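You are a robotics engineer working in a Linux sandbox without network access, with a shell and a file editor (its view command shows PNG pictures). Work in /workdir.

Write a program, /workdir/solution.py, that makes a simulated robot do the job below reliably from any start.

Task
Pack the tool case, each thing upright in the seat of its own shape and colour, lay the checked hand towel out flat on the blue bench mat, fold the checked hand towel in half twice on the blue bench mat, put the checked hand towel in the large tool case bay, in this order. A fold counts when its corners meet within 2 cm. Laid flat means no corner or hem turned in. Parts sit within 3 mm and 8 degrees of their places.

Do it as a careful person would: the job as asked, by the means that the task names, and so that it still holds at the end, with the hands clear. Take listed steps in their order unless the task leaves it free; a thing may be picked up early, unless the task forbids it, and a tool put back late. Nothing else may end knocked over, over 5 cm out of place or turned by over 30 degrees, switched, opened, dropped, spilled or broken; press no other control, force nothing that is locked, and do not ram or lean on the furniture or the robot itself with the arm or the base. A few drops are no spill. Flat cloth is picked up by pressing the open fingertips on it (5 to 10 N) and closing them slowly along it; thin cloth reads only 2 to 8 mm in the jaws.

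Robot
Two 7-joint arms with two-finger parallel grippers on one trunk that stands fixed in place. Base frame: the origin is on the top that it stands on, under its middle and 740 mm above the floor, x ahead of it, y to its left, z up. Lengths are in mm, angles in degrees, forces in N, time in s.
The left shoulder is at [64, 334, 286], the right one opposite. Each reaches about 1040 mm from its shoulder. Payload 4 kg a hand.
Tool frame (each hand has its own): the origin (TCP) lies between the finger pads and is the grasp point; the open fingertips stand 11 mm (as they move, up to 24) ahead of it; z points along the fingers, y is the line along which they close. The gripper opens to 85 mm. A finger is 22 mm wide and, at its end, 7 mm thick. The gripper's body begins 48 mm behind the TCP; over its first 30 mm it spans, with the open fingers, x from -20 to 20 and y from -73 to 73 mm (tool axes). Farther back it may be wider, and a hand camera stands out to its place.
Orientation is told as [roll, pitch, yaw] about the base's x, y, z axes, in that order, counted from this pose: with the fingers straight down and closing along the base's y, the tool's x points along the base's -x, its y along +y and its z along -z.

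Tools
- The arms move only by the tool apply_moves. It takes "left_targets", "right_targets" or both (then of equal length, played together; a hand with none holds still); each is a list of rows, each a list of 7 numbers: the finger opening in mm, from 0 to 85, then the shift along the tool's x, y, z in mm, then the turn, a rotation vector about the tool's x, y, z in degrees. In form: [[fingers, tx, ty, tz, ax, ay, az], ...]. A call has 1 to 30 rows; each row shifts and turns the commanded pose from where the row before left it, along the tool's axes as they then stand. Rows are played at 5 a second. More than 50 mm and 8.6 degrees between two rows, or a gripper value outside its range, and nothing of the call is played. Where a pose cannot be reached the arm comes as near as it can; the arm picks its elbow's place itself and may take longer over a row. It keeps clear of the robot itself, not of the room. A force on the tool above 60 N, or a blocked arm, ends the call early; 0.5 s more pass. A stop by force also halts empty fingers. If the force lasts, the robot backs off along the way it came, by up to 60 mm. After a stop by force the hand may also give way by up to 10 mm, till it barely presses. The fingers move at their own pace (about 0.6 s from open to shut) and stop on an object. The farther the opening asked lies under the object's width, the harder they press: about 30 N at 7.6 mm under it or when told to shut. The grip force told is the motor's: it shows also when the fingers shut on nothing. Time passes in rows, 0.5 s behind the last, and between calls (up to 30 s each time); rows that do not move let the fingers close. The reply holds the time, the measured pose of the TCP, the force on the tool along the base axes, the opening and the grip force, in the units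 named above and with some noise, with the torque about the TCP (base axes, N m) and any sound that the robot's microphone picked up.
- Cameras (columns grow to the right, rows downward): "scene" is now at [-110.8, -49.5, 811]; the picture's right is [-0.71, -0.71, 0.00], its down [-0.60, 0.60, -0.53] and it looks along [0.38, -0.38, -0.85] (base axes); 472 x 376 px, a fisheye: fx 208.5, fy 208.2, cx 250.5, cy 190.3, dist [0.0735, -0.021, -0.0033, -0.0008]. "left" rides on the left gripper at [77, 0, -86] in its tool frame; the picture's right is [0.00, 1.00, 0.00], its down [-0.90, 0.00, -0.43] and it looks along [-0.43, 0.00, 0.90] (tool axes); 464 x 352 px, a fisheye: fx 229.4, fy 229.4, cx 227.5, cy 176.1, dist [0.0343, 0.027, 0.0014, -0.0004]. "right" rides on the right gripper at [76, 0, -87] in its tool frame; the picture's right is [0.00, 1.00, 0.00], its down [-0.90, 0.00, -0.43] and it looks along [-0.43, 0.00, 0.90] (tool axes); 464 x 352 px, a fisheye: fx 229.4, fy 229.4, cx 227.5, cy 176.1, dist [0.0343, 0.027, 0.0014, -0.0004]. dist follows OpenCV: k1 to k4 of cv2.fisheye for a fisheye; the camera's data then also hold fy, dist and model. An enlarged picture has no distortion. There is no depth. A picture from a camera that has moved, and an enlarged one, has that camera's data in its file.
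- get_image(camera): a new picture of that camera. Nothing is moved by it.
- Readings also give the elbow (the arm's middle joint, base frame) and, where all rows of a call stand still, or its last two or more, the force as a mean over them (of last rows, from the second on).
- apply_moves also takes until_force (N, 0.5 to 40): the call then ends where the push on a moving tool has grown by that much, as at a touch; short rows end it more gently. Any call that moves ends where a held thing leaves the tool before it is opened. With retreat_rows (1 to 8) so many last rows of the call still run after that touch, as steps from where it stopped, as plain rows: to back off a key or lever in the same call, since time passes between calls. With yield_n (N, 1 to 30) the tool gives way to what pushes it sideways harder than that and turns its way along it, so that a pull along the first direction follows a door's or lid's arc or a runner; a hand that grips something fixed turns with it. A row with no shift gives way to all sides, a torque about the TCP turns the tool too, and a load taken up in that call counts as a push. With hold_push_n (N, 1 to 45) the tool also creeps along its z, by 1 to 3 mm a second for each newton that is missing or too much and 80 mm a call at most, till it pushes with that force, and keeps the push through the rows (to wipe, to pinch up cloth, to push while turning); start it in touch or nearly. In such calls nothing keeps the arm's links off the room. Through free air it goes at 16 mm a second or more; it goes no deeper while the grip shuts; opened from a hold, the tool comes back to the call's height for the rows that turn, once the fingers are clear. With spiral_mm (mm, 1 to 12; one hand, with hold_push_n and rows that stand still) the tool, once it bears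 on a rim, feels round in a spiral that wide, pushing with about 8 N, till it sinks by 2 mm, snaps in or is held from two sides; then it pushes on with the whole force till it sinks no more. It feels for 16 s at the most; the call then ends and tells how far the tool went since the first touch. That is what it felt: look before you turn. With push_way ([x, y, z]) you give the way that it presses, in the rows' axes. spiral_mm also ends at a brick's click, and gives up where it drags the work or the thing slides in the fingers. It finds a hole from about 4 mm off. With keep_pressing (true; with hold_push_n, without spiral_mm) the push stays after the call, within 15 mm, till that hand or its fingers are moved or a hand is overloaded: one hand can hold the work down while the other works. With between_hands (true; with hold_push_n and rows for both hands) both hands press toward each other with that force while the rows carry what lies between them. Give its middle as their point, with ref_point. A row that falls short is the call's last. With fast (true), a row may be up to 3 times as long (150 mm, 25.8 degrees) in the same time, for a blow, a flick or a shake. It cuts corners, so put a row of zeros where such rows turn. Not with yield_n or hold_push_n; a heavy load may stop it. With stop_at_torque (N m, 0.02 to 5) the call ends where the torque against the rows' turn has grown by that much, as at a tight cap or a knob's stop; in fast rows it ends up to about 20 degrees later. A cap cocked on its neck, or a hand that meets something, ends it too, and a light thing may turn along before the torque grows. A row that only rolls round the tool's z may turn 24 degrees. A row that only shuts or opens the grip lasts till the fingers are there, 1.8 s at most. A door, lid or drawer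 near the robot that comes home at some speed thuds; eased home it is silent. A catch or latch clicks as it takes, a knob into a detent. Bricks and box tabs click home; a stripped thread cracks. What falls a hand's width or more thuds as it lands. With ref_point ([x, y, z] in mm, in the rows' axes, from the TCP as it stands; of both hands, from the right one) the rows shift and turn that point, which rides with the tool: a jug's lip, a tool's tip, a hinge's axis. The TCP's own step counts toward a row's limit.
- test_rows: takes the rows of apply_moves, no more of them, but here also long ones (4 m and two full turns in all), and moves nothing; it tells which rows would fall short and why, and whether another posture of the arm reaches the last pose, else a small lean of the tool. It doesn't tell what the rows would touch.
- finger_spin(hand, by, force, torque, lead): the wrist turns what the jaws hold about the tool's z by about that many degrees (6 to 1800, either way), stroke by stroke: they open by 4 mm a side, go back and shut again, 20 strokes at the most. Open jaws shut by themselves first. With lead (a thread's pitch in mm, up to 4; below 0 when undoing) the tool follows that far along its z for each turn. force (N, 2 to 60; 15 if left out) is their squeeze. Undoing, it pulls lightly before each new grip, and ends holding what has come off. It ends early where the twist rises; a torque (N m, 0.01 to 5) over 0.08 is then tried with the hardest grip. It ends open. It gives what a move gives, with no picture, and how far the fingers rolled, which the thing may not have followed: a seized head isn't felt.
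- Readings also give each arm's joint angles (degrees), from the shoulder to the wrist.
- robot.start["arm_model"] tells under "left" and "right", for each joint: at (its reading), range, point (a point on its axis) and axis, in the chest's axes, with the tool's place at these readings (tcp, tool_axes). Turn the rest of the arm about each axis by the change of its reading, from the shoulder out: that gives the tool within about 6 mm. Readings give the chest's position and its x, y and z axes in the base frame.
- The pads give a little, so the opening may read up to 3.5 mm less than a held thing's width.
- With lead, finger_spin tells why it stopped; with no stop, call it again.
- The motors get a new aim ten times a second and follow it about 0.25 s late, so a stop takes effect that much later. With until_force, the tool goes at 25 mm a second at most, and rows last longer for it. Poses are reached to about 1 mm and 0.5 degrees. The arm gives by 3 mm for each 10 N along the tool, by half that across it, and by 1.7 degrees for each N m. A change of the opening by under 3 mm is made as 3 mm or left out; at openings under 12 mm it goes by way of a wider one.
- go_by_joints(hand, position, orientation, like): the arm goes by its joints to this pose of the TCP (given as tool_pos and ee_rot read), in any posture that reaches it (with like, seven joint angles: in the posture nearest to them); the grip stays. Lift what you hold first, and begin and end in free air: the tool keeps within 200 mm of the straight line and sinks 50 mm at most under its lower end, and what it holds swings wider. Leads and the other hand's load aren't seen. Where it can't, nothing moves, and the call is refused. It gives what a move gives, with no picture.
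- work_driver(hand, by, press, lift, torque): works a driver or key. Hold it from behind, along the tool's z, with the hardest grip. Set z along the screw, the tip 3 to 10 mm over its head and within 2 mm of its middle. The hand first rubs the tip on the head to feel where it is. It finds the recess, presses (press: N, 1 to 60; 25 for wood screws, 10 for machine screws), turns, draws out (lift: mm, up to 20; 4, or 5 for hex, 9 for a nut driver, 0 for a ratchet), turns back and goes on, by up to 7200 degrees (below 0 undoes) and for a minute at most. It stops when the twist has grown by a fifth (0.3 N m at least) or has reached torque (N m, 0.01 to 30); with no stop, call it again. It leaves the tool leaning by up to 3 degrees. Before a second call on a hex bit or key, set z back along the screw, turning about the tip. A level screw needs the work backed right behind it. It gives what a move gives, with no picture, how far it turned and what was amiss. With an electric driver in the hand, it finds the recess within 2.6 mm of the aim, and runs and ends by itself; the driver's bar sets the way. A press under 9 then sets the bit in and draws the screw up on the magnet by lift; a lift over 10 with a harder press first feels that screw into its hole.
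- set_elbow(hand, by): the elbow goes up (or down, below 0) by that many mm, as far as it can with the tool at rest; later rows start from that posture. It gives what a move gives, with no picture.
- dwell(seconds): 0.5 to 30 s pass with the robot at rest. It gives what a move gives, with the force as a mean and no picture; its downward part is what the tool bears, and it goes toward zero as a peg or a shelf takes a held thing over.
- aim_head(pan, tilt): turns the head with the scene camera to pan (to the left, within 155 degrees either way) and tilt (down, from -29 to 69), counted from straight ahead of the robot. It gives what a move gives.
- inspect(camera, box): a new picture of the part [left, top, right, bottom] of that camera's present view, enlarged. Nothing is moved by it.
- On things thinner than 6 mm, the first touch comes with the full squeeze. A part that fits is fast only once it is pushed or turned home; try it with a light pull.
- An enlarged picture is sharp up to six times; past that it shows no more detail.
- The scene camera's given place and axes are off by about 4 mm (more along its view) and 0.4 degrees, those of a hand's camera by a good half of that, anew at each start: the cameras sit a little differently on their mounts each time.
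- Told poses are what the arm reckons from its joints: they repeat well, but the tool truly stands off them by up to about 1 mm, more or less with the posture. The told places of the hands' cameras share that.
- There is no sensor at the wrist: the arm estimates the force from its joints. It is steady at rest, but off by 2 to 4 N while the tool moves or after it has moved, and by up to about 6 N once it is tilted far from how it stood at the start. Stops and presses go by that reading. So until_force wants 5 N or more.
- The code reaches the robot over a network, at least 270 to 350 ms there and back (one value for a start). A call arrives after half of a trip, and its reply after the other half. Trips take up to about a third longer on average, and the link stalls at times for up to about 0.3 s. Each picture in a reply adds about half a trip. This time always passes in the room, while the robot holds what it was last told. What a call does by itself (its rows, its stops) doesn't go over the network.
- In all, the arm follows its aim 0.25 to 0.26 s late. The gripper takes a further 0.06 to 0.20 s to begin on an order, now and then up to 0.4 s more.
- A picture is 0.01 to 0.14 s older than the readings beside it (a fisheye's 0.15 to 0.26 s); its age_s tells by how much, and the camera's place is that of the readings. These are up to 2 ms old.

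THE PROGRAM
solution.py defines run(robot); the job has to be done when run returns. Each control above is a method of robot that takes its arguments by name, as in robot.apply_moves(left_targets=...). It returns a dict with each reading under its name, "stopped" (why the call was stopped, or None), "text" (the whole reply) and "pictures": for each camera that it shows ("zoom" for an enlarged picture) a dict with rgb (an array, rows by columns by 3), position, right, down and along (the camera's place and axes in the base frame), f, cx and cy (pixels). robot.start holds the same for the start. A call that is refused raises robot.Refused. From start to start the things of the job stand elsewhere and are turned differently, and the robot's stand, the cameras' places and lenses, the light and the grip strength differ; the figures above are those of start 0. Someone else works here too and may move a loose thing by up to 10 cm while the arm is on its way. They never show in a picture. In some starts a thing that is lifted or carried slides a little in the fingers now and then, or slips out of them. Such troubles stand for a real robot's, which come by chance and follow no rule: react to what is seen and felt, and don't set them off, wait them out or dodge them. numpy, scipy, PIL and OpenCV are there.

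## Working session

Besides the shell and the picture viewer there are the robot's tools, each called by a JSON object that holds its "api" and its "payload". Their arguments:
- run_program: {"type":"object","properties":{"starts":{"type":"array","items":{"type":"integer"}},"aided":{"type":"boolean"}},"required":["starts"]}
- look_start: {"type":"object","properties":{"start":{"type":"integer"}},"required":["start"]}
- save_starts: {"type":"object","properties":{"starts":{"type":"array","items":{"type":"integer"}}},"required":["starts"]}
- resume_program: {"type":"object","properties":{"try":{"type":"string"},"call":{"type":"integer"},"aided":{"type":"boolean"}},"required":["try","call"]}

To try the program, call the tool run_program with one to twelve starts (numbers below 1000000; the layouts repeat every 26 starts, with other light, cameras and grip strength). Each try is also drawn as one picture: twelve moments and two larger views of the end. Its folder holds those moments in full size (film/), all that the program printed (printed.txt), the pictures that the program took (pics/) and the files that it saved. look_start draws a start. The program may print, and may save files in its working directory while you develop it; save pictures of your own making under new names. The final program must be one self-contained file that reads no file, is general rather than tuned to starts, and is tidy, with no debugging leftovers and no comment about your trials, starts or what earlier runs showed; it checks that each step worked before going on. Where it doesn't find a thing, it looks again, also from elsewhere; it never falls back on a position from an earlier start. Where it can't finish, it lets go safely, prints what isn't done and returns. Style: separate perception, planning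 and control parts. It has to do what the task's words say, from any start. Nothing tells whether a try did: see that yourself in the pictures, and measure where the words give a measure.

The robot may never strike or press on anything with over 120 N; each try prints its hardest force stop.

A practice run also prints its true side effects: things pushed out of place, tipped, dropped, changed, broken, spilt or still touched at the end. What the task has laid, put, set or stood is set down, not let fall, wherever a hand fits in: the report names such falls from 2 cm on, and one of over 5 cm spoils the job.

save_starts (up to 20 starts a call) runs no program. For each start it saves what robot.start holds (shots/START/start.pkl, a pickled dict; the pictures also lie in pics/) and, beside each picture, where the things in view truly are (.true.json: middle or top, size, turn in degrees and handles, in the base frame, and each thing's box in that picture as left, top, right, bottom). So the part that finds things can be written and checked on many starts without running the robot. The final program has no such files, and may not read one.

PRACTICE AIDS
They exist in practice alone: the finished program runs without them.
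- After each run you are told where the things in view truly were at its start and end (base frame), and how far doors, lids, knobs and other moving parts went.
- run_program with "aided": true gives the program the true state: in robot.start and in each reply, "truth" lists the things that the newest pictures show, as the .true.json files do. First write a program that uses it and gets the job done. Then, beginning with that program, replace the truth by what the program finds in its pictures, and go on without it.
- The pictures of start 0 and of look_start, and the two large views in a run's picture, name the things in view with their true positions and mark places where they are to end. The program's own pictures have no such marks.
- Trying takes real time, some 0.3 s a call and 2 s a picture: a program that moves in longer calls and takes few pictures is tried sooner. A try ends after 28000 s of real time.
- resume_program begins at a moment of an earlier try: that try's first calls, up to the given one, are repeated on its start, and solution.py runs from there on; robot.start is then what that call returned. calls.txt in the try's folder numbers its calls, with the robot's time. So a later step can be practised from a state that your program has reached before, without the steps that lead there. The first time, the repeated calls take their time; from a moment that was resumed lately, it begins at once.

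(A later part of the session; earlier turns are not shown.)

```bash
cd /workdir && cat src/g_control.py src/h_pack.py
```

```text
# =============================================================================
# Control: arms and cameras
# =============================================================================

class Trouble(Exception):
    """A step didn't work out."""


class Arms:
    """Moves the hands to poses in the bench frame, and takes their cameras' pictures."""

    def __init__(self, robot):
        self.robot, self.state = robot, robot.start
        self.grip = {hand: 85.0 for hand in HANDS}
        self.camera_error = {hand: np.zeros(6) for hand in HANDS}
        self.cameras = {}
        self.set_frame(0.0)

    def set_frame(self, yaw):
        self.frame = about_z(yaw)
        start = self.robot.start
        chest = (np.array(start["chest position"]) @ self.frame, self.frame.T @ np.array(start["chest axes"]).T)
        self.reach = {hand: Reach(start["arm_model"][hand], *chest) for hand in HANDS}
        self.psi = {}

    def pose(self, hand):
        """The hand's measured pose, with the opening that it was last told."""
        turn = Rotation.from_euler("xyz", self.state[hand + "_ee_rot"], degrees=True).as_matrix()
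        axes = self.frame.T @ turn @ FINGERS_DOWN
        lean = unit(heading(axes[:2, 2])) * np.degrees(np.arccos(np.clip(-axes[2, 2], -1, 1)))
        pose = Pose(np.array(self.state[hand + "_tool_pos"]) @ self.frame, 0.0, lean, self.grip[hand])
        spin = FINGERS_DOWN @ pose.axes().T @ axes @ FINGERS_DOWN
        pose = pose.but(psi=heading(spin[:2, 0]))
        if hand not in self.psi:
            return self.reach[hand].unwound(pose)
        return pose.but(psi=self.psi[hand] + wrap(pose.psi - self.psi[hand]))

    def width(self, hand):
        return self.state[hand + "_gripper_width"]

    def force(self, hand):
        return np.array(self.state[hand + "_contact_force"]) @ self.frame

    def _steps(self, paths, step, turn):
        """Waypoints cut into rows that both hands play together, each list led by the present pose."""
        lines = {hand: [self.pose(hand).vector()] for hand in paths}
        for targets in zip(*paths.values()):
            changes = {hand: target.vector() - lines[hand][-1] for hand, target in zip(paths, targets)}
            count = max(max(norm(c[:3]) / step, (abs(c[3]) + norm(c[4:6])) / turn) for c in changes.values())
            count = max(1, int(np.ceil(count - 0.03)))
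            for hand, change in changes.items():
                lines[hand] += list(lines[hand][-1] + np.outer(np.arange(1, count + 1) / count, change))
        return {hand: [Pose.of(vector) for vector in line] for hand, line in lines.items()}

    @staticmethod
    def _rows(poses):
        rows = []
        for before, after in zip(poses, poses[1:]):
            axes = before.axes()
            turn = Rotation.from_matrix(axes.T @ after.axes()).as_rotvec(degrees=True)
            rows.append([float(x) for x in (np.clip(after.grip, 0, 85), *((after.at - before.at) @ axes), *turn)])
        return rows

    def move(self, paths, step=45.0, **options):
        """Play each hand's list of poses; False if the move was stopped on the way."""
        lines = self._steps(paths, step, 8.0)
        count = len(next(iter(lines.values()))) - 1
        for first in range(0, count, 30):
            chunk = {hand: line[first:first + 31] for hand, line in lines.items()}
            self.state = self.robot.apply_moves(
                **{hand + "_targets": self._rows(poses) for hand, poses in chunk.items()}, **options)
            for hand, poses in chunk.items():
                self.grip[hand], self.psi[hand] = poses[-1].grip, poses[len(poses) // 2].psi
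            if self.state["stopped"]:
                return False
        return True

    def go(self, paths, step=45.0):
        """A move through free air."""
        if not self.move(paths, step):
            raise Trouble(f"a move was stopped: {self.state['stopped']}")

    def rest(self):
        self.state = self.robot.dwell(seconds=0.5)

    def settle(self, hand, pose):
        """Go to a pose, and once more if the hand comes to rest beside it."""
        for _ in range(3):
            self.go({hand: [pose]}, 25.0)
            now = self.pose(hand)
            if norm((now.at - pose.at)[:2]) < 0.8 and abs(now.psi - pose.psi) < 1:
                break

    def raise_elbow(self, hand):
        """Undo the sideways drift of the elbow that long ways leave behind."""
        if abs(self.state[hand + "_joint angles"][2]) > 25:
            try:
                self.state = self.robot.set_elbow(hand=hand, by=150)
            except self.robot.Refused:
                pass

    def can(self, paths):
        lines = self._steps(paths, 400.0, 45.0)
        try:
            reply = self.robot.test_rows(**{hand + "_targets": self._rows(line) for hand, line in lines.items()})
        except self.robot.Refused:
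            return False
        return "fall short" not in reply["text"]

    def _view(self, picture, camera):
        axes = self.frame.T @ np.array([picture["right"], picture["down"], picture["along"]], float).T
        if camera not in HANDS:
            return View(picture, np.array(picture["position"]) @ self.frame, axes)
        pose = self.pose(camera)
        solids = [pose.at + solid @ pose.axes().T for solid in hand_solids(round(self.width(camera)))[:5]]
        view = View(picture, pose.at + pose.axes() @ HAND_CAMERA, axes, solids)
        return view.corrected(self.camera_error[camera])

    def wide_view(self, camera):
        self.rest()
        view = self._view(self.robot.get_image(camera=camera)["pictures"][camera], camera)
        if camera in HANDS:
            self.cameras[camera] = (view.picture, self.pose(camera).axes().T @ view.axes)
        return view

    def camera_at(self, hand, pose):
        """The hand's camera as it would stand at a pose."""
        if hand not in self.cameras:
            self.wide_view(hand)
        picture, axes = self.cameras[hand]
        return View(picture, pose.at + pose.axes() @ HAND_CAMERA, pose.axes() @ axes)

    def close_view(self, hand, middle, radius, z=0.0):
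        """An enlarged picture of a circle on the bench."""
        camera = self.camera_at(hand, self.pose(hand))
        size = np.array(camera.picture["rgb"].shape[1::-1])
        pixels = np.clip(camera.pixels(at_height(middle + radius * unit(np.arange(0, 360, 30)), z)), 0, size)
        side = np.clip(np.ptp(pixels, axis=0).max(), 60, 260)
        corner = np.clip((pixels.min(0) + pixels.max(0) - side) / 2, 0, size - side)
        box = [int(x) for x in (*corner, *(corner + side))]
        self.rest()
        return self._view(self.robot.inspect(camera=hand, box=box)["pictures"]["zoom"], hand)


# =============================================================================
# The job: finding the way round the bench, and packing the case
# =============================================================================

class Bench:
    """What has been seen on the bench. The right hand works at the case."""

    def __init__(self, arms):
        self.arms = arms
        self.mat = self.case = None

    def find_mat(self):
        for pan in (None, -45, 0, -90, 45, 90):
            if pan is not None:
                self.arms.robot.aim_head(pan=pan, tilt=55)
            view = self.arms.wide_view("scene")
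            mat = find_large(view, MAT, (0, 0), 2000)
            if mat:
                mat = fit_thing(view, mat, 10.0, 4.0)
                yaw = mat.yaw + (180 if mat.at @ unit(mat.yaw) < 0 else 0)
                self.arms.set_frame(yaw)
                self.mat = replace(mat, at=turned(mat.at, -yaw), yaw=0.0)
                return
        raise Trouble("the blue mat is not to be seen")

    def park(self, hand):
        """Draw a hand back, high up before its shoulder."""
        arms, reach = self.arms, self.arms.reach[hand]
        spot = reach.shoulder[:2] + (270, 0 if hand == "left" else -30)
        arms.go({hand: over(arms.pose(hand), reach.unwound(Pose(at_height(spot, 330), 180.0)), 200)})
        arms.raise_elbow(hand)

    def go_to_look(self, spot, z, psi=180.0, hand="right"):
        """Bring the hand's camera to look down on a spot; False if it can't get there."""
        arms, reach = self.arms, self.arms.reach[hand]
        pose = reach.eased(reach.unwound(Pose(at_height(spot, z), psi, grip=arms.grip[hand])))
        path = over(arms.pose(hand), pose)
        if not arms.can({hand: path}):
            return False
        arms.go({hand: path})
        arms.raise_elbow(hand)
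        return True

    def find_case(self):
        """Find the case and its seats; seeing them from all sides also shows how the camera sits."""
        arms = self.arms
        for offset in ((300, -75), (450, -75), (300, 75), (0, -200)):
            if not self.go_to_look(self.mat.outward(offset), 330, 270):
                continue
            view = arms.wide_view("right")
            body = find_large(view, CASE, view.position[:2], 1000)
            seats = find_seats(view, body) if body else {}
            if len(seats) >= 3:
                break
        else:
            raise Trouble("the tool case is not to be seen")
        overview, middle = view, np.mean([seat.at for seat in seats.values()], 0)
        seats.update(find_seats(arms.close_view("right", middle, 160, CASE_FLOOR), body))
        sights = []
        for offset, z, psi in (((0, 0), 150, 270), ((-25, 60), 110, 190), ((-25, -60), 110, 170), ((0, 0), 150, 90)):
            if self.go_to_look(middle + offset, z, psi):
                view = arms.close_view("right", middle + offset, z, CASE_FLOOR)
                sights.append((view, {kind: fit_seat(view, seat, 6.0) for kind, seat in seats.items()
                                      if shows_seat(view, seat)}))
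        error, middles = mount_error(sights)
        arms.camera_error["right"] = error
        overview = overview.corrected(error)
        self.mat = fit_thing(overview, self.mat, 15.0, 2.5)
        self.case = Case(fit_thing(overview, body, 15.0, 4.0),
                         {kind: replace(seats[kind], at=at) for kind, at in middles.items()})

    def find_case_again(self):
        """Look where the case has got to."""
        case = self.case
        if not self.go_to_look(case.body.at - (110, 40), 330, 270):
            raise Trouble("the case is out of reach")
        view = self.arms.wide_view("right")
        body = find_large(view, CASE, case.body.at, 700)
        if not body:
            raise Trouble("the case is not to be seen")
        body = fit_thing(view, body, 15.0, 4.0)
        case.body = replace(body, yaw=case.body.yaw + wrap(body.yaw - case.body.yaw, 180))
        seats = [seat for kind, seat in find_seats(view, body).items()
                 if kind in case.layout and norm(seat.at - case.seat(kind).at) < 15]
        if seats:
            case.follow(seats)

    def foot_at(self, point):
        if self.case.body.beyond(point) < 0:
            return CASE_FLOOR
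        return MAT.height if self.mat.beyond(point) < 0 else 0.0


class Packer:
    """Packs the parts into their seats, one by one, and checks each."""

    def __init__(self, bench):
        self.bench, self.arms, self.reach = bench, bench.arms, bench.arms.reach["right"]
        self.loose, self.packed = {}, set()

    def run(self):
        wanted = [kind for kind in KINDS if kind in self.bench.case.layout]
        tries = dict.fromkeys(wanted, 0)
        self.search(wanted)
        while True:
            left = [kind for kind in wanted if kind not in self.packed and tries[kind] < 7]
            if not left:
                return [kind for kind in KINDS if kind not in self.packed]
            kind = min(left, key=lambda kind: self.awkwardness(kind) + 2 * tries[kind])
            tries[kind] += 1
            try:
                self.pack(kind)
            except Trouble as trouble:
                print(f"{kind.name}: {trouble}")
                self.let_go()

    # ---- looking for parts

    def search_spots(self):
        """Lines of spots along the bench, from the case toward the robot."""
        mat, case = self.bench.mat, self.bench.case.body
        far = mat.inward(case.at)[0] + CASE.length / 2 - 70
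        spots = [mat.outward([x, y]) for y in (-MAT.width / 2 - 65, -70, 90)
                 for x in np.arange(far, -MAT.length / 2, -165)]
        return [spot for spot in spots if spot[0] > self.reach.shoulder[0] + 100]

    def search(self, kinds, near=None):
        """Look along the bench, or outward from a place, till these parts are found."""
        for kind in kinds:
            self.loose.pop(kind, None)
        spots = self.search_spots()
        if near is not None:
            spots = [near] + sorted(spots, key=lambda spot: norm(spot - near))
        for spot in spots:
            if all(kind in self.loose and self.loose[kind].score > 0.55 for kind in kinds):
                return
            if self.bench.go_to_look(spot, 200):
                self.note_parts(self.arms.close_view("right", spot, 140), kinds, spot, 340)

    def note_parts(self, view, kinds, spot, size):
        def ruled_out(part):
            seat = self.bench.case.seat(part.kind)
            taken = [other for other in self.things_but(part.kind) if other.kind.hue is not None
                     or other.kind in self.packed or other.score > part.score]
            return norm(part.at - seat.at) < 12 or any(other.beyond(part.at) < 5 for other in taken)

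        for kind in sorted(kinds, key=lambda kind: kind.hue is None):
            part = find_part(view, kind, spot, size, self.bench.foot_at, ruled_out)
            if part and (kind not in self.loose or part.score > self.loose[kind].score):
                self.loose[kind] = part

    # ---- choosing what to do

    def things_but(self, kind):
        case = self.bench.case
        parts = [*self.loose.values(), *map(case.seat, self.packed)]
        return [part for part in parts if part.kind is not kind] + case.walls()

    def awkwardness(self, kind):
        """Low parts go first, so that the fingers pass over them later; hemmed-in ones wait."""
        if kind not in self.loose:
            return 30.0
        ways = grips(self.loose[kind], self.things_but(kind), self.reach)
        return 0.7 * KINDS.index(kind) + (ways[0].cost if ways else 25.0)

    def resting_place(self, kind):
        """A free spot on the mat, where a part can be gripped anew."""
        things = self.things_but(kind)
        return max((Placed(kind, self.bench.mat.outward([x, y]), 0.0, MAT.height) for x in (150, 60) for y in (-40, 40)),
                   key=lambda spot: min(70.0, *(thing.beyond(spot.at) for thing in things)))

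    def plan(self, part):
        """The best transfer that the arm can make: to the seat, or else to the mat for a new grip."""
        things = self.things_but(part.kind)
        ways = grips(part, things, self.reach)
        found = transfers(ways, self.bench.case.seat(part.kind), things, self.reach, True)[:8]
        found += [replace(way, cost=way.cost + 3)
                  for way in transfers(ways, self.resting_place(part.kind), things, self.reach, False)[:14]]
        for transfer in sorted(found, key=lambda way: way.cost):
            grip = transfer.grip.pose
            path = over(self.arms.pose("right"), grip.backed(85)) + [grip] + carry_path(transfer, things)
            if self.arms.can({"right": path + [transfer.pose()]}):
                return transfer
        raise Trouble("no grip is in reach")

    # ---- doing it

    def pack(self, kind):
        if kind not in self.loose:
            self.search([kind])
        self.arms.raise_elbow("right")
        transfer = self.approach(kind)
        self.take(transfer)
        if not transfer.seated:
            self.lower(transfer)
            return self.release(transfer)
        aimed = self.aim_at_seat(transfer)
        if aimed and self.insert(aimed):
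            self.release(aimed)
            return self.check(aimed)
        self.put_by(transfer)
        self.bench.find_case_again()
        raise Trouble("it didn't go into its seat")

    def approach(self, kind):
        """Stand over the part, and make sure that it is still where it was."""
        for _ in range(5):
            if kind not in self.loose:
                raise Trouble("it is not to be seen")
            part = self.loose[kind]
            transfer = self.plan(part)
            self.arms.go({"right": over(self.arms.pose("right"), transfer.grip.pose.backed(85).but(grip=85))})
            view = self.arms.close_view("right", part.at, kind.length / 2 + 35, part.foot + kind.body)
            seen = find_part(view, kind, part.at, kind.length + 70, lambda at: part.foot)
            if not seen:
                self.search([kind], near=part.at)
                continue
            self.loose[kind] = seen
            turn = 0.0 if kind.round else wrap(seen.yaw - part.yaw, 180)
            if norm(seen.at - part.at) < 8 and abs(turn) < 6:
                return replace(transfer, grip=transfer.grip.moved_to(seen), turn=transfer.turn - turn)
        raise Trouble("it doesn't stay in one place")

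    def take(self, transfer):
        arms, grip = self.arms, transfer.grip
        arms.settle("right", grip.pose.shifted(z=grip.part.kind.height + 4))
        if not arms.move({"right": [grip.pose]}, 4.0, until_force=12):
            raise Trouble("the fingers came down on something")
        arms.go({"right": [grip.holding()] * 2})
        if not -6 < arms.width("right") - grip.width < 2:
            raise Trouble("the fingers did not close on it as they should")
        path = carry_path(transfer, self.things_but(grip.part.kind))
        arms.go({"right": path}, 35.0)
        self.still_holding(transfer)

    def still_holding(self, transfer):
        if self.arms.width("right") < transfer.grip.width - 7:
            raise Trouble("it slipped out")

    def aim_at_seat(self, transfer):
        """The transfer as it has to be for the seat that is now seen, or None."""
        seat = transfer.place
        view = self.arms.close_view("right", seat.at, seat.kind.length / 2 + 25, CASE_FLOOR)
        seen = fit_seat(view, seat, 6.0, 4.0)
        if seen.score < 0.35:
            return None
        self.bench.case.follow([seen])
        turn = 0.0 if seat.kind.round else seen.yaw - seat.yaw
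        return replace(transfer, place=seen, turn=transfer.turn + turn)

    def lower(self, transfer):
        """Bring the part down till it touches; tells how far above its place that was."""
        arms, pose = self.arms, transfer.pose()
        near = pose.shifted(z=RIM_TOP - CASE_FLOOR + 7)
        if norm((arms.pose("right").at - pose.at)[:2]) > 5:
            arms.go({"right": [pose.but(z=max(arms.pose("right").at[2], near.at[2]))]}, 25.0)
        arms.settle("right", near)
        self.still_holding(transfer)
        arms.move({"right": [pose.shifted(z=-1.0)]}, 1.8, until_force=7)
        self.still_holding(transfer)
        return arms.pose("right").at[2] - pose.at[2]

    def insert(self, transfer):
        """Lower the part to the floor of its seat, feeling for the way past the rim."""
        psi = transfer.pose().psi
        for shift in ((0, 0), (1.8, 0), (-1.8, 0), (0, 1.5), (0, -1.5), (3.6, 0), (-3.6, 0)):
            place = replace(transfer.place, at=transfer.place.at + turned(np.array(shift, float), psi))
            short = self.lower(replace(transfer, place=place))
            if not 6 < short < 12:
                return short < 3
            self.arms.go({"right": [self.arms.pose("right").shifted(z=6)]})
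        return False

    def release(self, transfer):
        opened = self.arms.pose("right").but(grip=transfer.grip.width + 6)
        self.arms.go({"right": [opened, opened, opened.shifted(z=45)]}, 15.0)
        self.loose[transfer.place.kind] = transfer.place

    def put_by(self, transfer):
        """Stand the part that is held on the mat."""
        spot = self.resting_place(transfer.place.kind)
        aside = replace(transfer, place=replace(spot, yaw=transfer.place.yaw), seated=False)
        high = transfer.pose().at[2] + 55
        self.arms.go({"right": [self.arms.pose("right").but(z=high), aside.pose().but(z=high),
                                aside.pose().shifted(z=25)]}, 30.0)
        self.lower(aside)
        self.release(aside)

    def check(self, transfer):
        place, kind = transfer.place, transfer.place.kind
        self.arms.go({"right": [transfer.pose().backed(85).but(grip=85)]})
        view = self.arms.close_view("right", place.at, kind.length / 2 + 25, place.foot + kind.body)
        seen = fit_thing(view, place, 8.0, 10.0, RIM_TOP)
        if seen.score < 0.3 or norm(seen.at - place.at) > 3.5 or abs(seen.yaw - place.yaw) > 6:
            self.loose[kind] = replace(seen, foot=CASE_FLOOR + 3)
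            raise Trouble("it doesn't sit in its seat")
        del self.loose[kind]
        self.packed.add(kind)

    def let_go(self):
        pose = self.arms.pose("right")
        opened = pose.but(grip=min(85.0, self.arms.width("right") + 10))
        self.arms.move({"right": [opened, opened.but(z=max(pose.at[2], 110))]}, 25.0)
        self.arms.move({"right": [self.arms.pose("right").but(grip=85)]})
```

```bash
cd /workdir && cat src/c_things.py src/e_plan.py
```

```text
# =============================================================================
# Perception: mat, case, seats and parts
# =============================================================================

def gold(plan):
    return hue_likeness(plan.rgb, 51, 13, saturation(plan.view.bench).item() + 0.2)


def likeness(plan, kind):
    """0 to 1 for each cell of a plan: how much it has the colour of this kind of thing."""
    rgb, bench = plan.blur(plan.rgb, max(0.7, plan.step * 0.6)), plan.view.bench
    light = brightness(rgb) - brightness(bench)
    if kind is CASE:
        return ramp(light, -0.45, -0.7) * ramp(np.abs(chroma(rgb)[..., 0] + 0.08), 0.4, 0.28)
    if kind.hue is None:
        cooler = chroma(bench)[..., 0] - chroma(rgb)[..., 0]
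        pale = ramp(cooler, 0.015, 0.06) * ramp(saturation(rgb), 0.32, 0.24) * ramp(light, -0.85, -0.55)
        return np.maximum(pale, gold(plan)) if kind.posts else pale
    if 10 < kind.hue < 60:  # bench and floor are warm, too
        like = hue_likeness(rgb, kind.hue, kind.spread, saturation(bench).item() + 0.24 - 0.11 * ramp(rgb.max(-1), 225, 250))
        return like * ramp(light, -0.5, -0.3) if kind.hue < 35 else like
    glare = ramp(light, -0.6, -0.3)
    return hue_likeness(rgb, kind.hue, kind.spread, 0.32 - 0.17 * glare * (kind.hue < 300))


def edge_channels(plan, kind):
    colour, light = (0.08, 0.15) if kind.hue is None else (np.float32([0.3, 0.2]), 1.5)
    return np.dstack([chroma(plan.rgb) / colour, brightness(plan.rgb) / light])


def matches(plan, inside, kind, count, edges=None):
    """The places where a footprint is best filled with `inside`, ringed by the rest and lined by edges."""
    ring_width = max(6.0, 0.08 * kind.width)
    reach = int((np.hypot(kind.length, kind.width) / 2 + ring_width) / plan.step) + 1
    cells = plan.step * np.stack(np.meshgrid(*[np.arange(-reach, reach + 1)] * 2), -1)
    inside = np.where(plan.seen, inside, 0.3).astype(np.float32)
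    ways = edges.ways() if edges else ()

    def swept(image, kernel):
        return cv2.filter2D(image, -1, kernel.astype(np.float32), borderType=cv2.BORDER_CONSTANT)

    best, best_yaw = np.full(inside.shape, -np.inf), np.zeros(inside.shape)
    for yaw in [0.0] if kind.round else np.arange(0.0, 180.0, 10.0 if kind in KINDS else 5.0):
        beyond = Placed(kind, np.zeros(2), yaw).beyond(cells)
        core, ring = beyond < 0, (beyond > 1) & (beyond < 1 + ring_width)
        score = swept(inside, core / core.sum() - ring / ring.sum())
        if edges:
            line = np.abs(beyond) < plan.step / 2
            double = unit(2 * heading(np.dstack(np.gradient(beyond)[::-1]))) * (line / line.sum())[..., None]
            score = score / 2 + swept(ways[0], double[..., 0]) + swept(ways[1], double[..., 1])
        best_yaw[score > best] = yaw
        best = np.maximum(best, score)
    found = []
    for _ in range(count):
        cell = np.unravel_index(np.argmax(best), best.shape)
        if best[cell] < 0.25:
            break
        found.append(Placed(kind, plan.grid[cell], best_yaw[cell], score=float(best[cell])))
        best[norm(plan.grid - plan.grid[cell]) < kind.width] = -np.inf
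    return found


def fit_outline(coarse, fine, guess, edge_points, shift, turn):
    """Move a guess until the edges that it should show lie on a plan's edges."""
    points, normals = outline(guess.kind)
    pose = np.r_[guess.at, guess.yaw]
    turn = 0 if guess.kind.round else turn
    for edges, reach in ((coarse, 1.0), (fine, 0.2)):

        def score(poses):
            ways = turned(normals, poses[:, 2:])
            ring = poses[:, None, :2] + turned(points, poses[:, 2:])
            return np.mean([edges.across(shown, ways).mean(-1) for shown in edge_points(ring, ways)], 0)

        pose, value = best_pose(score, pose, shift * reach, turn * reach)
    return replace(guess, at=pose[:2], yaw=pose[2], score=value)


def fit_thing(view, guess, shift=6.0, turn=10.0, hidden_below=0.0):
    """The exact place of an upright thing, from the outline of its top and its foot."""
    kind = guess.kind
    top, low = guess.foot + kind.body, max(guess.foot + kind.coloured_from, hidden_below)
    step = max(0.5, kind.length / 300)
    plan = Plan(view, guess.at, np.hypot(kind.length, kind.width) + 2 * shift + 50, top, step)

    def edge_points(ring, ways):
        facing = np.sum((view.position[:2] - ring) * ways, -1) > 0
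        if kind.hue is None:
            return ring, plan.where(ring, np.where(facing, max(guess.foot, hidden_below), top))
        return (plan.where(ring, np.where(facing, low, top)),)

    channels, sigma = edge_channels(plan, kind), 1.4 * step
    coarse, fine = Edges(plan, channels, max(sigma, shift / 4)), Edges(plan, channels, sigma)
    return fit_outline(coarse, fine, guess, edge_points, shift, turn)


def colour_score(view, part):
    """How well a part's top has its colour and its surroundings don't: 0 to 1."""
    kind = part.kind
    plan = Plan(view, part.at, kind.length + 50, part.foot + kind.body, 1.5)
    like, beyond = likeness(plan, kind), part.beyond(plan.grid)
    if kind.hue is not None:
        like = plan.bridged(like, 0.75 * kind.width)
    elif kind.posts != (0.03 < gold(plan)[beyond < 0].mean() < 0.35):
        return 0.0
    around = like[(beyond > 3) & (beyond < 12)].mean()
    return max(0.0, like[beyond < -1].mean() - (0.3 if kind.hue is None else 0.8) * around)


def find_part(view, kind, middle, size, foot_at, ruled_out=lambda part: False):
    """The best sight of this part in a stretch of the bench, or None."""
    plan = Plan(view, middle, size, foot_at(middle) + kind.body, 2.0)
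    inside, edges = likeness(plan, kind), None
    if kind.hue is None:
        edges = Edges(plan, edge_channels(plan, kind), 2.0)
    else:
        inside = plan.bridged(inside, 0.75 * kind.width)
    best = None
    for rough in matches(plan, inside, kind, 4, edges):
        rough.foot = foot_at(rough.at)
        if not view.shows(at_height(rough.outward(outline(kind, 16)[0]), plan.z)).all():
            continue
        if colour_score(view, rough) < 0.2:
            continue
        part = fit_thing(view, rough, shift=8.0, turn=12.0)
        part.score = np.sqrt(part.score * colour_score(view, part))
        sure = part.score > (0.6 if kind.hue is None else 0.48)
        if sure and not ruled_out(part) and (best is None or part.score > best.score):
            best = part
    return best


def find_large(view, kind, middle, size):
    """The mat or the case, roughly, from a wide picture."""
    plan = Plan(view, middle, size, kind.height * 0.7, 6.0)
    inside = likeness(plan, kind)
    if kind is CASE:
        bodies = plan.blobs(plan.closed((inside > 0.3) & plan.seen, 18), kind.length * kind.width / 3)
        inside = sum((plan.filled(body) for body in bodies), np.zeros_like(inside))
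    found = matches(plan, inside, kind, 1)
    return found[0] if found and found[0].score > 0.45 else None


def fit_seat(view, guess, shift=4.0, turn=4.0):
    """The exact place of an empty seat, from its coloured patch; the rim hides a little of it."""
    plan = Plan(view, guess.at, guess.kind.length * 1.2 + 2 * shift + 20, CASE_FLOOR, 0.5)

    def edge_points(ring, ways):
        patch, rim = ring + 0.4 * ways, plan.where(ring + RIM_PLAY * ways, RIM_TOP)
        hidden = np.sum((rim - patch) * ways, -1, keepdims=True) < 0
        return (np.where(hidden, rim, patch),)

    shade, beyond = np.log(plan.rgb + 12), guess.beyond(plan.grid)
    floor = np.median(shade[(beyond > 3) & (beyond < 10)], 0)
    contrast = np.median(shade[beyond < -4], 0) - floor
    way = contrast - (0 if guess.kind.hue is None else 0.8 * contrast.mean())
    patch = (shade - floor) @ way / max(contrast @ way, 0.1)
    coarse, fine = Edges(plan, 3 * ramp(patch, 0.3, 0.9), max(1.0, shift / 3)), Edges(plan, 2 * patch, 0.7)
    return replace(fit_outline(coarse, fine, guess, edge_points, shift, turn), foot=CASE_FLOOR)


def shows_seat(view, seat):
    return view.shows(at_height(seat.outward(outline(seat.kind, 24)[0]), CASE_FLOOR)).all()


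def find_seats(view, body):
    """The empty seats that this view shows inside the case's body, by their colours and sizes."""
    plan = Plan(view, body.at, CASE.length + 90, CASE_FLOOR, 2.0)
    light, free = brightness(plan.rgb), body.beyond(plan.grid) < 5
    if not np.any(free & plan.seen):
        return {}
    lifted = light - np.median(light[free & plan.seen])
    pale = ramp(lifted, 0.35, 0.6) * ramp(saturation(plan.rgb), 0.35, 0.25)
    seats = {}
    for kind in sorted(KINDS, key=lambda kind: (kind.hue is None, -kind.length)):
        colour = pale if kind.hue is None else hue_likeness(plan.rgb, kind.hue, max(16, kind.spread), 0.3)
        for rough in matches(plan, free * colour, kind, 1):
            if rough.score > 0.6 and shows_seat(view, rough):
                seats[kind] = fit_seat(view, rough, 4.0, 8.0)
                free &= seats[kind].beyond(plan.grid) > 2
    return seats


def mount_error(sights):
    """How the camera sits off its told place, and the seats' middles, from several views of them.

    sights is a list of (view, seats). The error is a shift and a turn in the camera's axes.
    """
    kinds = [kind for kind in KINDS if any(kind in seats for _, seats in sights)]

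    def middles(error):
        found = {kind: [] for kind in kinds}
        for view, seats in sights:
            moved = view.corrected(error)
            for kind, seat in seats.items():
                ray = moved.axes @ view.axes.T @ (at_height(seat.at, CASE_FLOOR) - view.position)
                found[kind].append((moved.position + ray * (CASE_FLOOR - moved.position[2]) / ray[2])[:2])
        return {kind: np.array(points) for kind, points in found.items()}

    def misfit(error):
        scatter = [(points - points.mean(0)).ravel() / 0.4 for points in middles(error).values()]
        return np.concatenate(scatter + [error[:3] / 2.5, error[3:] / 0.25])

    error = least_squares(misfit, np.zeros(6), loss="soft_l1", f_scale=1.5).x
    return error, {kind: np.median(points, 0) for kind, points in middles(error).items()}


class Case:
    """The tool case and its seats; its own first axis runs from the large bay to the seats."""

    def __init__(self, body, seats):
        toward_seats = body.inward(np.mean([seat.at for seat in seats.values()], 0))[0]
        self.body = replace(body, yaw=wrap(body.yaw + (180 if toward_seats < 0 else 0)))
        self.layout = {kind: (self.body.inward(seat.at), 90 * round((seat.yaw - body.yaw) / 90))
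                       for kind, seat in seats.items()}

    def seat(self, kind):
        at, yaw = self.layout[kind]
        return Placed(kind, self.body.outward(at), self.body.yaw + yaw, CASE_FLOOR)

    def follow(self, seen):
        """Take the case to be where these seats, or the parts in them, are seen."""
        known, found = (np.array([place.at for place in places]) for places in
                        ([self.seat(place.kind) for place in seen], seen))
        a, b = known - known.mean(0), found - found.mean(0)
        turn = heading(np.array([np.sum(a * b) + 2000, np.sum(a[:, 0] * b[:, 1] - a[:, 1] * b[:, 0])]))
        at = found.mean(0) + turned(self.body.at - known.mean(0), turn)
        self.body = replace(self.body, at=at, yaw=self.body.yaw + turn)

    def bay_middle(self):
        return self.body.outward([CASE_WALL + (BAY_LENGTH - CASE.length) / 2, 0])

    def walls(self):
        side = Kind("wall", CASE.length, CASE_WALL, CASE.height, CASE.height, 0)
        end = replace(side, length=CASE_WALL, width=CASE.width)
        x, y = (CASE.length - CASE_WALL) / 2, (CASE.width - CASE_WALL) / 2
        places = ((side, 0, y), (side, 0, -y), (end, x, 0), (end, -x, 0), (end, BAY_LENGTH + CASE_WALL - x, 0))
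        return [Placed(kind, self.body.outward([x, y]), self.body.yaw) for kind, x, y in places]


# =============================================================================
# Planning: reach, room for the fingers, and grips on the parts
# =============================================================================

class Reach:
    """A quick guess of what an arm reaches, from its shoulder, its links and its wrist."""

    def __init__(self, model, chest_position, chest_axes):
        points = np.array(model["point"], float)
        self.shoulder = chest_position + chest_axes @ np.r_[points[0, :2], points[1, 2]]
        self.hand_length = norm(np.array(model["tcp"]) - points[5])
        upper, fore = norm(points[3] - points[1]), norm(points[5] - points[3])
        self.longest = upper + fore
        self.shortest = np.sqrt(upper ** 2 + fore ** 2 + 2 * upper * fore * unit(model["range"][3][1])[0])

    def wrist(self, pose):
        return pose.backed(self.hand_length).at - self.shoulder

    def spare(self, pose):
        """How far the wrist stays from the nearest and farthest that it can be."""
        distance = norm(self.wrist(pose))
        return min(distance - self.shortest, self.longest - distance)

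    def winding(self, pose):
        """The last joint's angle, about; it stops short of half a turn either way."""
        return pose.psi - 180 - heading(self.wrist(pose))

    def unwound(self, pose):
        return pose.but(psi=pose.psi - 360 * np.round(self.winding(pose) / 360))

    def eased(self, pose, spare=25.0):
        """The pose with as little more lean as brings it well into reach."""
        outward = unit(heading(pose.at[:2] - self.shoulder[:2]))
        far = norm(self.wrist(pose)) > (self.shortest + self.longest) / 2
        for lean in np.arange(0.0, 50.0, 2.0):
            eased = pose.but(lean=pose.lean + outward * (lean if far else -lean))
            if self.spare(eased) >= spare:
                break
        return eased


@lru_cache(maxsize=64)
def hand_solids(opening):
    """Points round each pad, each finger's links, the gripper's body and the camera, in the tool's axes."""
    def finger(side, rises):
        return np.array([(x * (11 if rise < 35 else 20), side * (opening / 2 + out), tip_reach(opening) - rise)
                         for rise in rises for x in (-1, 0, 1) for out in (0, np.interp(rise, (15, 48), (7.5, 31)))])

    def across(*places):
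        return np.array([(x, y, z) for x, z in places for y in (-35, 0, 35)], float)

    return ([finger(side, rises) for side in (-1, 1) for rises in ((0, 8, 15), (15, 23, 31, 40, 48, 62))]
            + [across((-20, -48), (20, -48), (-38, -80), (38, -80)), across((60, -70), (92, -80))])


def clearance(pose, things):
    """The least gap between the hand and upright things, and between its body and the bench."""
    local = np.vstack(hand_solids(pose.grip))
    points = pose.at + local @ pose.axes().T
    least = points[local[:, 2] < -20, 2].min() - MAT.height - 5
    for thing in things:
        beside, above = thing.beyond(points[:, :2]), points[:, 2] - thing.foot - thing.kind.height
        least = min(least, np.maximum(beside, above).min())
    return least


@dataclass(eq=False)
class Grip:
    """A way to take a part: the hand's pose at it, open, and the part's width between the fingers."""
    part: Placed
    pose: Pose
    width: float
    cost: float = 0.0

    def holding(self):
        return self.pose.but(grip=self.width - 10.0)

    def at(self, place, turn):
        """The holding pose that stands the part on a place, turned by that much."""
        return self.holding().carried(at_height(self.part.at, self.part.foot),
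                                      at_height(place.at, place.foot), turn)

    def moved_to(self, part):
        turn = 0.0 if part.kind.round else wrap(part.yaw - self.part.yaw, 180)
        return replace(self, part=part, pose=self.at(part, turn).but(grip=self.pose.grip))


@dataclass(eq=False)
class Transfer:
    """A grip, and the place and turn with which the part is set down."""
    grip: Grip
    place: Placed
    turn: float
    cost: float
    seated: bool

    def pose(self):
        return self.grip.at(self.place, self.turn)


def tight(gap, wanted):
    return max(0.0, wanted - gap) / wanted


def arm_cost(reach, pose):
    """What speaks against a pose; infinite where the arm would not get there."""
    spare, winding = min(reach.spare(pose), reach.spare(pose.shifted(z=50))), abs(reach.winding(pose))
    if spare < 5 or winding > 168:
        return np.inf
    return 3 * tight(spare, 35) ** 2 + 2 * ramp(winding, 120, 168) + winding / 400


def grips(part, things, reach):
    """Ways to take a part with the pads flat on its sides, the best first."""
    kind = part.kind
    if kind.round:
        sides = [(psi, kind.width) for psi in np.arange(0.0, 360.0, 15.0)]
    else:
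        sides = [(part.yaw + quarter * 90, kind.length if quarter % 2 else kind.width) for quarter in range(4)]
    found = []
    for psi, width in sides:
        if width > 70:
            continue
        tip_height = np.clip(kind.body - 10, 8.5, 11.5)
        for lean in (0, -10, 10, -20, 20, -32, 32, -45, -55):
            upright = Pose(np.zeros(3), psi, lean * unit(psi))
            fingers, dip = upright.axes()[:, 2], 11 * abs(unit(lean)[1])
            tip = at_height(part.at + 8 * fingers[:2], part.foot + tip_height + dip * (1 - ramp(abs(lean), 0, 150)))
            pose = reach.unwound(upright.but(at=tip - tip_reach(width) * fingers))
            cost = arm_cost(reach, pose) + (lean / 30) ** 2 + 0.3 * (width > kind.width)
            if cost == np.inf:
                continue
            for play in (7.0, 5.0, 3.5):
                pose = pose.but(grip=min(85.0, width + 2 * play))
                gap = clearance(pose, things)
                if gap >= play:
                    break
            if gap >= 1.0:
                found.append(Grip(part, pose, width, cost + 5 * tight(min(gap, play), 6) ** 2))
    return sorted(found, key=lambda grip: grip.cost)


def transfers(ways, place, things, reach, seated):
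    """Ways to stand a part on a place with one of these grips, the best first."""
    found = []
    for grip in ways[:24]:
        part = grip.part
        turns = np.arange(-180.0, 181.0, 15.0) if part.kind.round else \
            wrap(place.yaw - part.yaw, 180) + np.array([-180.0, 0.0, 180.0])
        rated = [(arm_cost(reach, grip.at(place, turn)) + abs(turn) / 300, turn) for turn in turns]
        for cost, turn in sorted(pair for pair in rated if pair[0] < np.inf)[:8]:
            gap = clearance(grip.at(place, turn).but(grip=grip.width + 6), things)
            if gap >= 1.0:
                found.append(Transfer(grip, place, turn, grip.cost + cost + 4 * tight(gap, 6) ** 2, seated))
    return sorted(found, key=lambda transfer: transfer.cost)


def carry_path(transfer, things):
    """From the lift to a hover from which the camera looks straight down on the place, past the part."""
    grip, part, place = transfer.grip, transfer.grip.part, transfer.place
    ahead = unit(transfer.pose().psi) * (part.kind.length / 2 + 36)
    shares = np.linspace(0, 1, 3 + int(abs(transfer.turn) / 25))
    line = part.at + np.outer(np.linspace(0, 1, 30), place.at + ahead - part.at)
    below = [thing.foot + thing.kind.height for thing in things
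             if thing.beyond(line).min() < part.kind.length / 2 + 40]
    height = max(below + [MAT.height + 10]) + 9
    return [grip.at(Placed(part.kind, part.at + share * (place.at + ahead - part.at), foot=height),
                    share * transfer.turn) for share in shares]


def over(start, end, height=100.0):
    """A path that keeps the fingers above the things on the bench."""
    path = [start.but(z=height)] if start.at[2] < height - 25 else []
    return path + ([end.but(z=height), end] if end.at[2] < height - 25 else [end])
```

```bash
cd /workdir && cat dev/harness.py dev/xlib.py dev/lib.py dev/build.sh dev/g.sh dev/ed.py dev/tail_pack.py dev/tail_x.py; ls runs; nproc; free -g
```

```text
# ---------------------------------------------------------------- dev harness
import os, pickle, time, traceback, sys
np.set_printoptions(precision=1, suppress=True, linewidth=220)
cv2.setNumThreads(1)
START = int(os.getcwd().split('start')[-1]) if 'start' in os.getcwd() else 0
_LOG = open('log.txt', 'w'); _T0 = time.time(); _A = [None]; _N = [0]; TRUTH = {}
def log(*a):
    A = _A[0]
    print(f"[{A.state['clock'] if A else 0:.0f}|{time.time()-_T0:.0f}|c{_N[0]}]", *a, file=_LOG, flush=True)
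_print = print
def print(*a, **k):
    _print(*a, **k)
    if 'file' not in k: log('PRINT', *a)
def _caller():
    f = sys._getframe(2); names = []
    while f and len(names) < 3:
        if f.f_code.co_name not in ('go', 'move', '_move', 'run', '<lambda>', '_w', 'dev'): names.append(f.f_code.co_name)
        f = f.f_back
    return '<'.join(names[:2])
class Spy:
    def __init__(s, r): s.r = r; s.start = r.start; s.Refused = r.Refused; s.last = None; s.note(r.start)
    def note(s, o):
        for t in o.get('truth', None) or []: TRUTH[t['name']] = t
        s.last = o
    def __getattr__(s, n):
        f = getattr(s.r, n)
        def g(**k):
            _N[0] += 1
            o = f(**k); s.note(o); return o
        return g
_init = Arms.__init__
def _i(s, r): _init(s, r); _A[0] = s
Arms.__init__ = _i
_mv = Arms.move
def _move(s, paths, step=45.0, **o):
    ok = _mv(s, paths, step, **o)
    extra = [l for l in s.state['text'].split('\n') if l and not l.startswith(('clock', 'left_', 'right_', 'chest', 'head', 'left joints', 'right joints', 'truth'))]
    log(_caller(), *[f"{h[0]} {s.pose(h).vector()} e{(s.pose(h).vector()-paths[h][-1].vector())[:4]} w{s.width(h)} gf{s.state[h+'_gripper_force']} F{s.force(h)} j{np.round(s.state[h+'_joint angles']).astype(int).tolist()}" for h in paths], (s.state['stopped'] or '')[:90], *[e[:150] for e in extra if not e.startswith('stopped')])
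    return ok
Arms.move = _move
_re = Arms.raise_elbow
def _r(s, h):
    a = s.state[h+'_joint angles']; _re(s, h); b = s.state[h+'_joint angles']
    if a is not b: log('elbow', h, np.round(a), np.round(b), s.pose(h).vector())
Arms.raise_elbow = _r
_can = Arms.can
def _c(s, paths):
    ok = _can(s, paths)
    if not ok: log('cannot', _caller(), [p.vector().round().astype(int).tolist() for h in paths for p in paths[h][:3]], s.robot.last['text'][:260].replace('\n', ' '))
    return ok
Arms.can = _c
def tr(name):
    t = TRUTH.get(name)
    if not t: return None
    F = _A[0].frame
    if 'own_corners' in t: return np.array(t['own_corners']) @ F
    return np.r_[np.array(t['centre']) @ F, t['yaw'] - heading(F[:2, 0]) + (90 if name == 'fuse carton' else 0), t['tilt']]
os.makedirs('views', exist_ok=True)
def _wrapview(name):
    f = getattr(Arms, name)
    def _w(s, *a, **k):
        v = f(s, *a, **k); who = _caller(); fresh = {t['name']: t for t in s.robot.last.get('truth', None) or []}
        pickle.dump(dict(picture=v.picture, position=v.position, axes=v.axes, solids=v.in_the_way, truth=fresh, frame=s.frame, who=who, args=a, pose={h: s.pose(h).vector() for h in HANDS}), open(f'views/{_N[0]:04d}.pkl', 'wb'))
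        t = fresh.get('checked hand towel')
        log('view', who, a[0], *([np.round(tr(t['name'])).astype(int).tolist(), 'open', t['lies_open'], 'top', t['top_z']] if t and SHOW_TOWEL[0] else []))
        return v
    setattr(Arms, name, _w)
SHOW_TOWEL = [False]
_wrapview('wide_view'); _wrapview('close_view')
def _show(p):
    if not isinstance(p, Placed): return p
    t = tr(p.kind.name) if p.kind.name != 'bench mat' else None
    return f"{p.kind.name} {p.at} yaw {p.yaw:.1f} foot {p.foot:.1f} s{p.score:.2f}" + (f" TRUE {t} err {p.at-t[:2]} {wrap(p.yaw-t[3],180):.1f}" if t is not None else '')
def trace(name, show=_show, owner=None):
    f = getattr(owner, name) if owner else globals()[name]
    def _w(*a, **k):
        o = f(*a, **k)
        if o is not None and (owner or sys._getframe(1).f_code.co_name not in ('find_part', 'find_seats', '<dictcomp>', 'find_case') or name == 'mount_error'): log(' ', name, show(o))
        return o
    if owner: setattr(owner, name, _w)
    else: globals()[name] = _w
for _n in ('find_part', 'fit_thing', 'fit_seat', 'find_large'): trace(_n)
trace('find_seats', lambda o: [(k.name.split()[1], p.at.round(1).tolist(), round(p.score, 2)) for k, p in o.items()])
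trace('mount_error', lambda o: (o[0].round(2).tolist(), [(k.name.split()[1], p.round(1).tolist()) for k, p in o[1].items()]))
trace('plan', lambda t: f"{t.grip.part.kind.name} grip {t.grip.pose.vector()} -> {t.pose().vector()} cost {t.grip.cost:.1f}/{t.cost:.1f} seated {t.seated}", Packer)
_run = globals().get('run')
def run(robot):
    try: (globals().get('dev') or _run)(Spy(robot))
    except BaseException:
        log(traceback.format_exc()); _print(traceback.format_exc()[-600:])
    log('end, cpu', time.process_time())
import numpy as np, time, cv2, json, pickle
from scipy.spatial.transform import Rotation as Rot
S=np.sqrt(.5)
B=np.array([[S,S,0],[-S,S,0],[0,0,1]])
R0=np.diag([-1.,1,-1])
BASE={'left':np.array([60,330,0])@B,'right':np.array([60,-330,0])@B}
def axes(q):
    return Rot.from_rotvec([q[5],-q[4],0],degrees=True).as_matrix()@Rot.from_euler('z',q[3],degrees=True).as_matrix()@R0
def Q(u,v,z,psi,lu=0,lv=0,g=85): return np.array([u,v,z,psi,lu,lv,g],float)
def f0(a): return np.round(np.array(a,float),1).tolist()
class X:
    def __init__(s,robot):
        s.r=robot; s.st=robot.start; s.cmd={}; s.t0=time.time()
        for h in ('left','right'): s.cmd[h]=s.meas(h); s.cmd[h][6]=s.st[h+'_gripper_width'] if s.st[h+'_gripper_force']<3 else 0; s.cmd[h][6]=min(85,max(0,s.cmd[h][6]))
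    def pose(s,h):
        return np.array(s.st[h+'_tool_pos'])@B, B.T@Rot.from_euler('xyz',s.st[h+'_ee_rot'],degrees=True).as_matrix()@R0
    def meas(s,h):
        p,R=s.pose(h); z=R[:,2]; t=np.degrees(np.arccos(np.clip(-z[2],-1,1))); l=z[:2]/max(np.linalg.norm(z[:2]),1e-9)*t
        M=Rot.from_rotvec([l[1],-l[0],0],degrees=True).as_matrix().T@R@R0
        psi=np.degrees(np.arctan2(M[1,0],M[0,0]))
        if h in s.cmd: ref=s.cmd[h][3]
        else:
            w=p-310*z-BASE[h]; j7=s.st[h+'_joint angles'][6]
            ref=np.degrees(np.arctan2(w[1],w[0]))+180+(j7 if h=='right' else -j7)
        psi+=360*np.round((ref-psi)/360)
        return np.array([*p,psi,*l,s.st[h+'_gripper_width']])
    def force(s,h): return np.array(s.st[h+'_contact_force'])@B
    def rows(s,paths,step=45,turn=8,frm='meas'):
        n=len(next(iter(paths.values()))); cur={h:s.cmd[h].copy() for h in paths}; seq={h:[] for h in paths}
        steps=step if isinstance(step,(list,tuple)) else [step]*n
        for i in range(n):
            k=1
            for h in paths:
                d=paths[h][i]-cur[h]
                k=max(k,np.ceil(np.linalg.norm(d[:3])/steps[i]-1e-6),np.ceil((abs(d[3])+np.linalg.norm(d[4:6]))/turn))
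            for h in paths:
                for j in range(1,int(k)+1): seq[h].append(cur[h]+(paths[h][i]-cur[h])*j/k)
                cur[h]=paths[h][i].copy()
        return seq
    def enc(s,q0,seq):
        p,R=q0[:3],axes(q0); out=[]
        for q in seq:
            R1=axes(q); out.append([float(x) for x in [np.clip(q[6],0,85),*(R.T@(q[:3]-p)),*Rot.from_matrix(R.T@R1).as_rotvec(degrees=True)]]); p,R=q[:3],R1
        return out
    def go(s,left=None,right=None,step=45,turn=8,tag='',**kw):
        paths={h:(v if isinstance(v,list) else [v]) for h,v in (('left',left),('right',right)) if v is not None}
        seq=s.rows(paths,step,turn); n=len(next(iter(seq.values())))
        for a in range(0,n,30):
            t=time.time()
            s.st=s.r.apply_moves(**{h+'_targets':s.enc(s.cmd[h],seq[h][a:a+30]) for h in seq},**kw)
            for h in seq: s.cmd[h]=seq[h][a:a+30][-1].copy()
            s.rep(tag,list(seq),t)
            if s.st['stopped'] or 'hold_push_n' in kw:
                for h in seq: g=s.cmd[h][6]; s.cmd[h]=s.meas(h); s.cmd[h][6]=g
                if s.st['stopped']: break
    def test(s,left=None,right=None):
        paths={h:(v if isinstance(v,list) else [v]) for h,v in (('left',left),('right',right)) if v is not None}
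        seq=s.rows(paths,300,45)
        return s.r.test_rows(**{h+'_targets':s.enc(s.cmd[h],seq[h]) for h in seq})['text']
    def rep(s,tag,hands,t):
        extra=[l for l in s.st['text'].split('\n') if not l.startswith(('clock','left_','right_','chest','head','left joints','right joints'))]
        print(f"[{s.st['clock']:.1f} rt{time.time()-t:.1f}] {tag}",*[f"{h[0]} {f0(s.meas(h))} F{f0(s.force(h))} gf{s.st[h+'_gripper_force']} j{np.round(s.st[h+'_joint angles']).astype(int).tolist()}" for h in hands],s.st['stopped'] or '',*extra,flush=True)
    def towel(s,r):
        for t in r.get('truth',[]):
            if t['name']=='checked hand towel':
                c=np.array(t['own_corners'])@B
                print('   towel',np.round(c).astype(int).tolist(),'mid',np.round(np.array(t['centre'])@B),'open',t['lies_open'],'top',t['top_z'],{k:v for k,v in t.items() if k not in('name','own_corners','corners','centre','lies_open','top_z','box')},flush=True); s.tw=t; s.tc=c
    def snap(s,cam='scene',box=None):
        r=s.r.inspect(camera=cam,box=box) if box else s.r.get_image(camera=cam)
        s.towel(r); return next(iter(r['pictures'].values()))
    def d(s,h,du=0,dv=0,dz=0,dpsi=0,g=None):
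        q=s.cmd[h]+np.array([du,dv,dz,dpsi,0,0,0])
        if g is not None: q[6]=g
        return q
def ext(w):
    return 11+57.15*(np.sqrt(1-((w/2-5)/57.15)**2)-np.cos(np.radians(41)))*13/14
BOX=[150,110,300,260]
def pinch(x,poses,w=40,surf=3,push=7):
    kw={h:np.r_[q[:2],70,q[3:6],w] for h,q in poses.items()}
    x.go(**kw,tag='above')
    kw={h:np.r_[q[:2],surf+ext(w)+1,q[3:6],w] for h,q in poses.items()}
    x.go(**kw,step=15,tag='near')
    kw={h:[np.r_[q[:2],surf+ext(w)+1,q[3:6],g] for g in (w,w,w,w*.6,w*.3,0,0)] for h,q in poses.items()}
    x.go(**kw,hold_push_n=push,tag='pinch')
def release(x,hands,w=45,up=80):
    x.go(**{h:[x.d(h,g=w),x.d(h,dz=up,g=w)] for h in hands},step=25,tag='release')
def pinch(x,poses,w=36,surf=3,push=7,seq=(.5,0,0)):
    x.go(**{h:np.r_[q[:2],70,q[3:6],w] for h,q in poses.items()},tag='above')
    x.go(**{h:np.r_[q[:2],surf+ext(w)+1,q[3:6],w] for h,q in poses.items()},step=15,tag='near')
    x.go(**{h:[np.r_[q[:2],surf+ext(w)+1,q[3:6],g*w] for g in (1,1,1)+tuple(seq)] for h,q in poses.items()},hold_push_n=push,tag='pinch')
def look(x):
    x.go(left=Q(100,200,300,180),right=Q(470,70,330,180)); return x.snap('right',[110,20,350,220])
def pinch(x,poses,w=36,surf=3,push=7,seq=(0,0,0)):
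    x.go(**{h:np.r_[q[:2],surf+ext(w)+2,q[3:6],w] for h,q in poses.items()},step=25,tag='near')
    x.go(**{h:[np.r_[q[:2],surf+ext(w)+2,q[3:6],g*w] for g in (1,1,1,1)+tuple(seq)] for h,q in poses.items()},hold_push_n=push,tag='pinch')
def arc(p,n,W,psi,lean=25,z1=30,top=.44):
    out=[]
    for t in (.1,.25,.4,.5,.6,.75,.9,1):
        z=28+min(t*1.05,1.05*(1-t),top)*W+(z1-28)*t
        out.append(Q(*(p+n*t*W),z,psi,*(-n*lean*np.clip((t-.2)/.6,0,1)),g=0))
    return out
import sys,pickle,glob,json,time,numpy as np,cv2
sys.path.insert(0,'/workdir/dev'); from util import B,load; from mont import mont
exec(''.join(open(f).read() for f in sorted(glob.glob('/workdir/src/*.py'))))
cv2.setNumThreads(1)
np.set_printoptions(precision=2,suppress=True,linewidth=200)
def V(p): return View(p,np.array(p['position'])@B,B.T@np.array([p['right'],p['down'],p['along']]).T)
def truth(T,k):
    t=T[k.name]; return np.r_[(np.array(t['centre'])@B)[:2],t['yaw']+45+(90 if k.name=='fuse carton' else 0)]
def u8(a): return np.clip(a,0,255).astype(np.uint8)[:,:,::-1].copy()
def LV(f):
    d=pickle.load(open(f,'rb')); d['view']=View(d['picture'],d['position'],d['axes'],d['solids']); return d
def TR(d,name):
    t=d['truth'].get(name); F=d['frame']
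    if not t: return None
    if 'own_corners' in t: return np.array(t['own_corners'])@F
    return np.r_[np.array(t['centre'])@F,t['yaw']-heading(F[:2,0])+(90 if name=='fuse carton' else 0),t['tilt']]
#!/bin/bash
# build.sh [tail file]: dev build; build.sh final: clean build
cd /workdir
if [ "$1" = final ]; then cat src/*.py > solution.py; else cat src/*.py dev/harness.py $1 > solution.py; fi
python3 -m py_compile solution.py
#!/bin/bash
# g.sh run pattern [from] [count]
grep -E "$2" /workdir/runs/$1/log.txt | sed -E 's/ +/ /g; s/\[ /[/g' | tail -n +${3:-1} | head -${4:-60} | cut -c1-${W:-240}
def sub(f,a,b):
    f='/workdir/src/'+f if '/' not in f else f
    s=open(f).read(); assert s.count(a)==1,(f,a,s.count(a)); open(f,'w').write(s.replace(a,b))
def between(f,a,b,new):
    f='/workdir/src/'+f if '/' not in f else f
    s=open(f).read(); assert s.count(a)==1,(f,a,s.count(a)); i=s.index(a); j=s.index(b,i+1) if b else len(s); open(f,'w').write(s[:i]+new+s[j:])
trace('lower',lambda h:f'contact {h:.1f}',Packer)
def dev(robot):
    arms=Arms(robot); bench=Bench(arms); bench.find_mat(); bench.park('left'); bench.find_case()
    print('left',[k.name for k in Packer(bench).run()])
def dev(robot):
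    arms=Arms(robot); arms.set_frame(-45.)
    for tgt in (Pose(np.array([900.,0,150]),270),Pose(np.array([900.,0,150]),90),Pose(np.array([700.,-190,110]),180),Pose(np.array([700.,-190,60]),180),Pose(np.array([900.,0,50]),180),Pose(np.array([901.,1,50]),180),Pose(np.array([900.,0,50]),180)):
        arms.go({'right':[tgt]}); o=[(arms.pose('right').vector()-tgt.vector())[:6]]
        for i in range(3):
            arms.state=robot.dwell(seconds=.5); o.append((arms.pose('right').vector()-tgt.vector())[:6])
        r=robot.get_image(camera='right'); p=r['pictures']['right']; P=arms.pose('right')
        print(*o,(np.array(p['position'])@arms.frame-P.at)@P.axes(), 'right_tool_pos' in r)
002_start1
004_start14
006_start0
007_start0
008_start0
009_start0
010_start0
011_start0
012_start0
013_start0
014_start13
014_start2
014_start21
014_start4
014_start5
014_start6
015_start0
016_start2
016_start6
017_start2
018_start0
018_start1
018_start2
018_start3
018_start4
018_start5
019_start0
019_start1
019_start10
019_start11
019_start12
019_start13
019_start15
019_start3
019_start4
019_start7
019_start8
019_start9
2
               total        used        free      shared  buff/cache   available
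Mem:               3           0           3           0           0           3
Swap:              0           0           0
```

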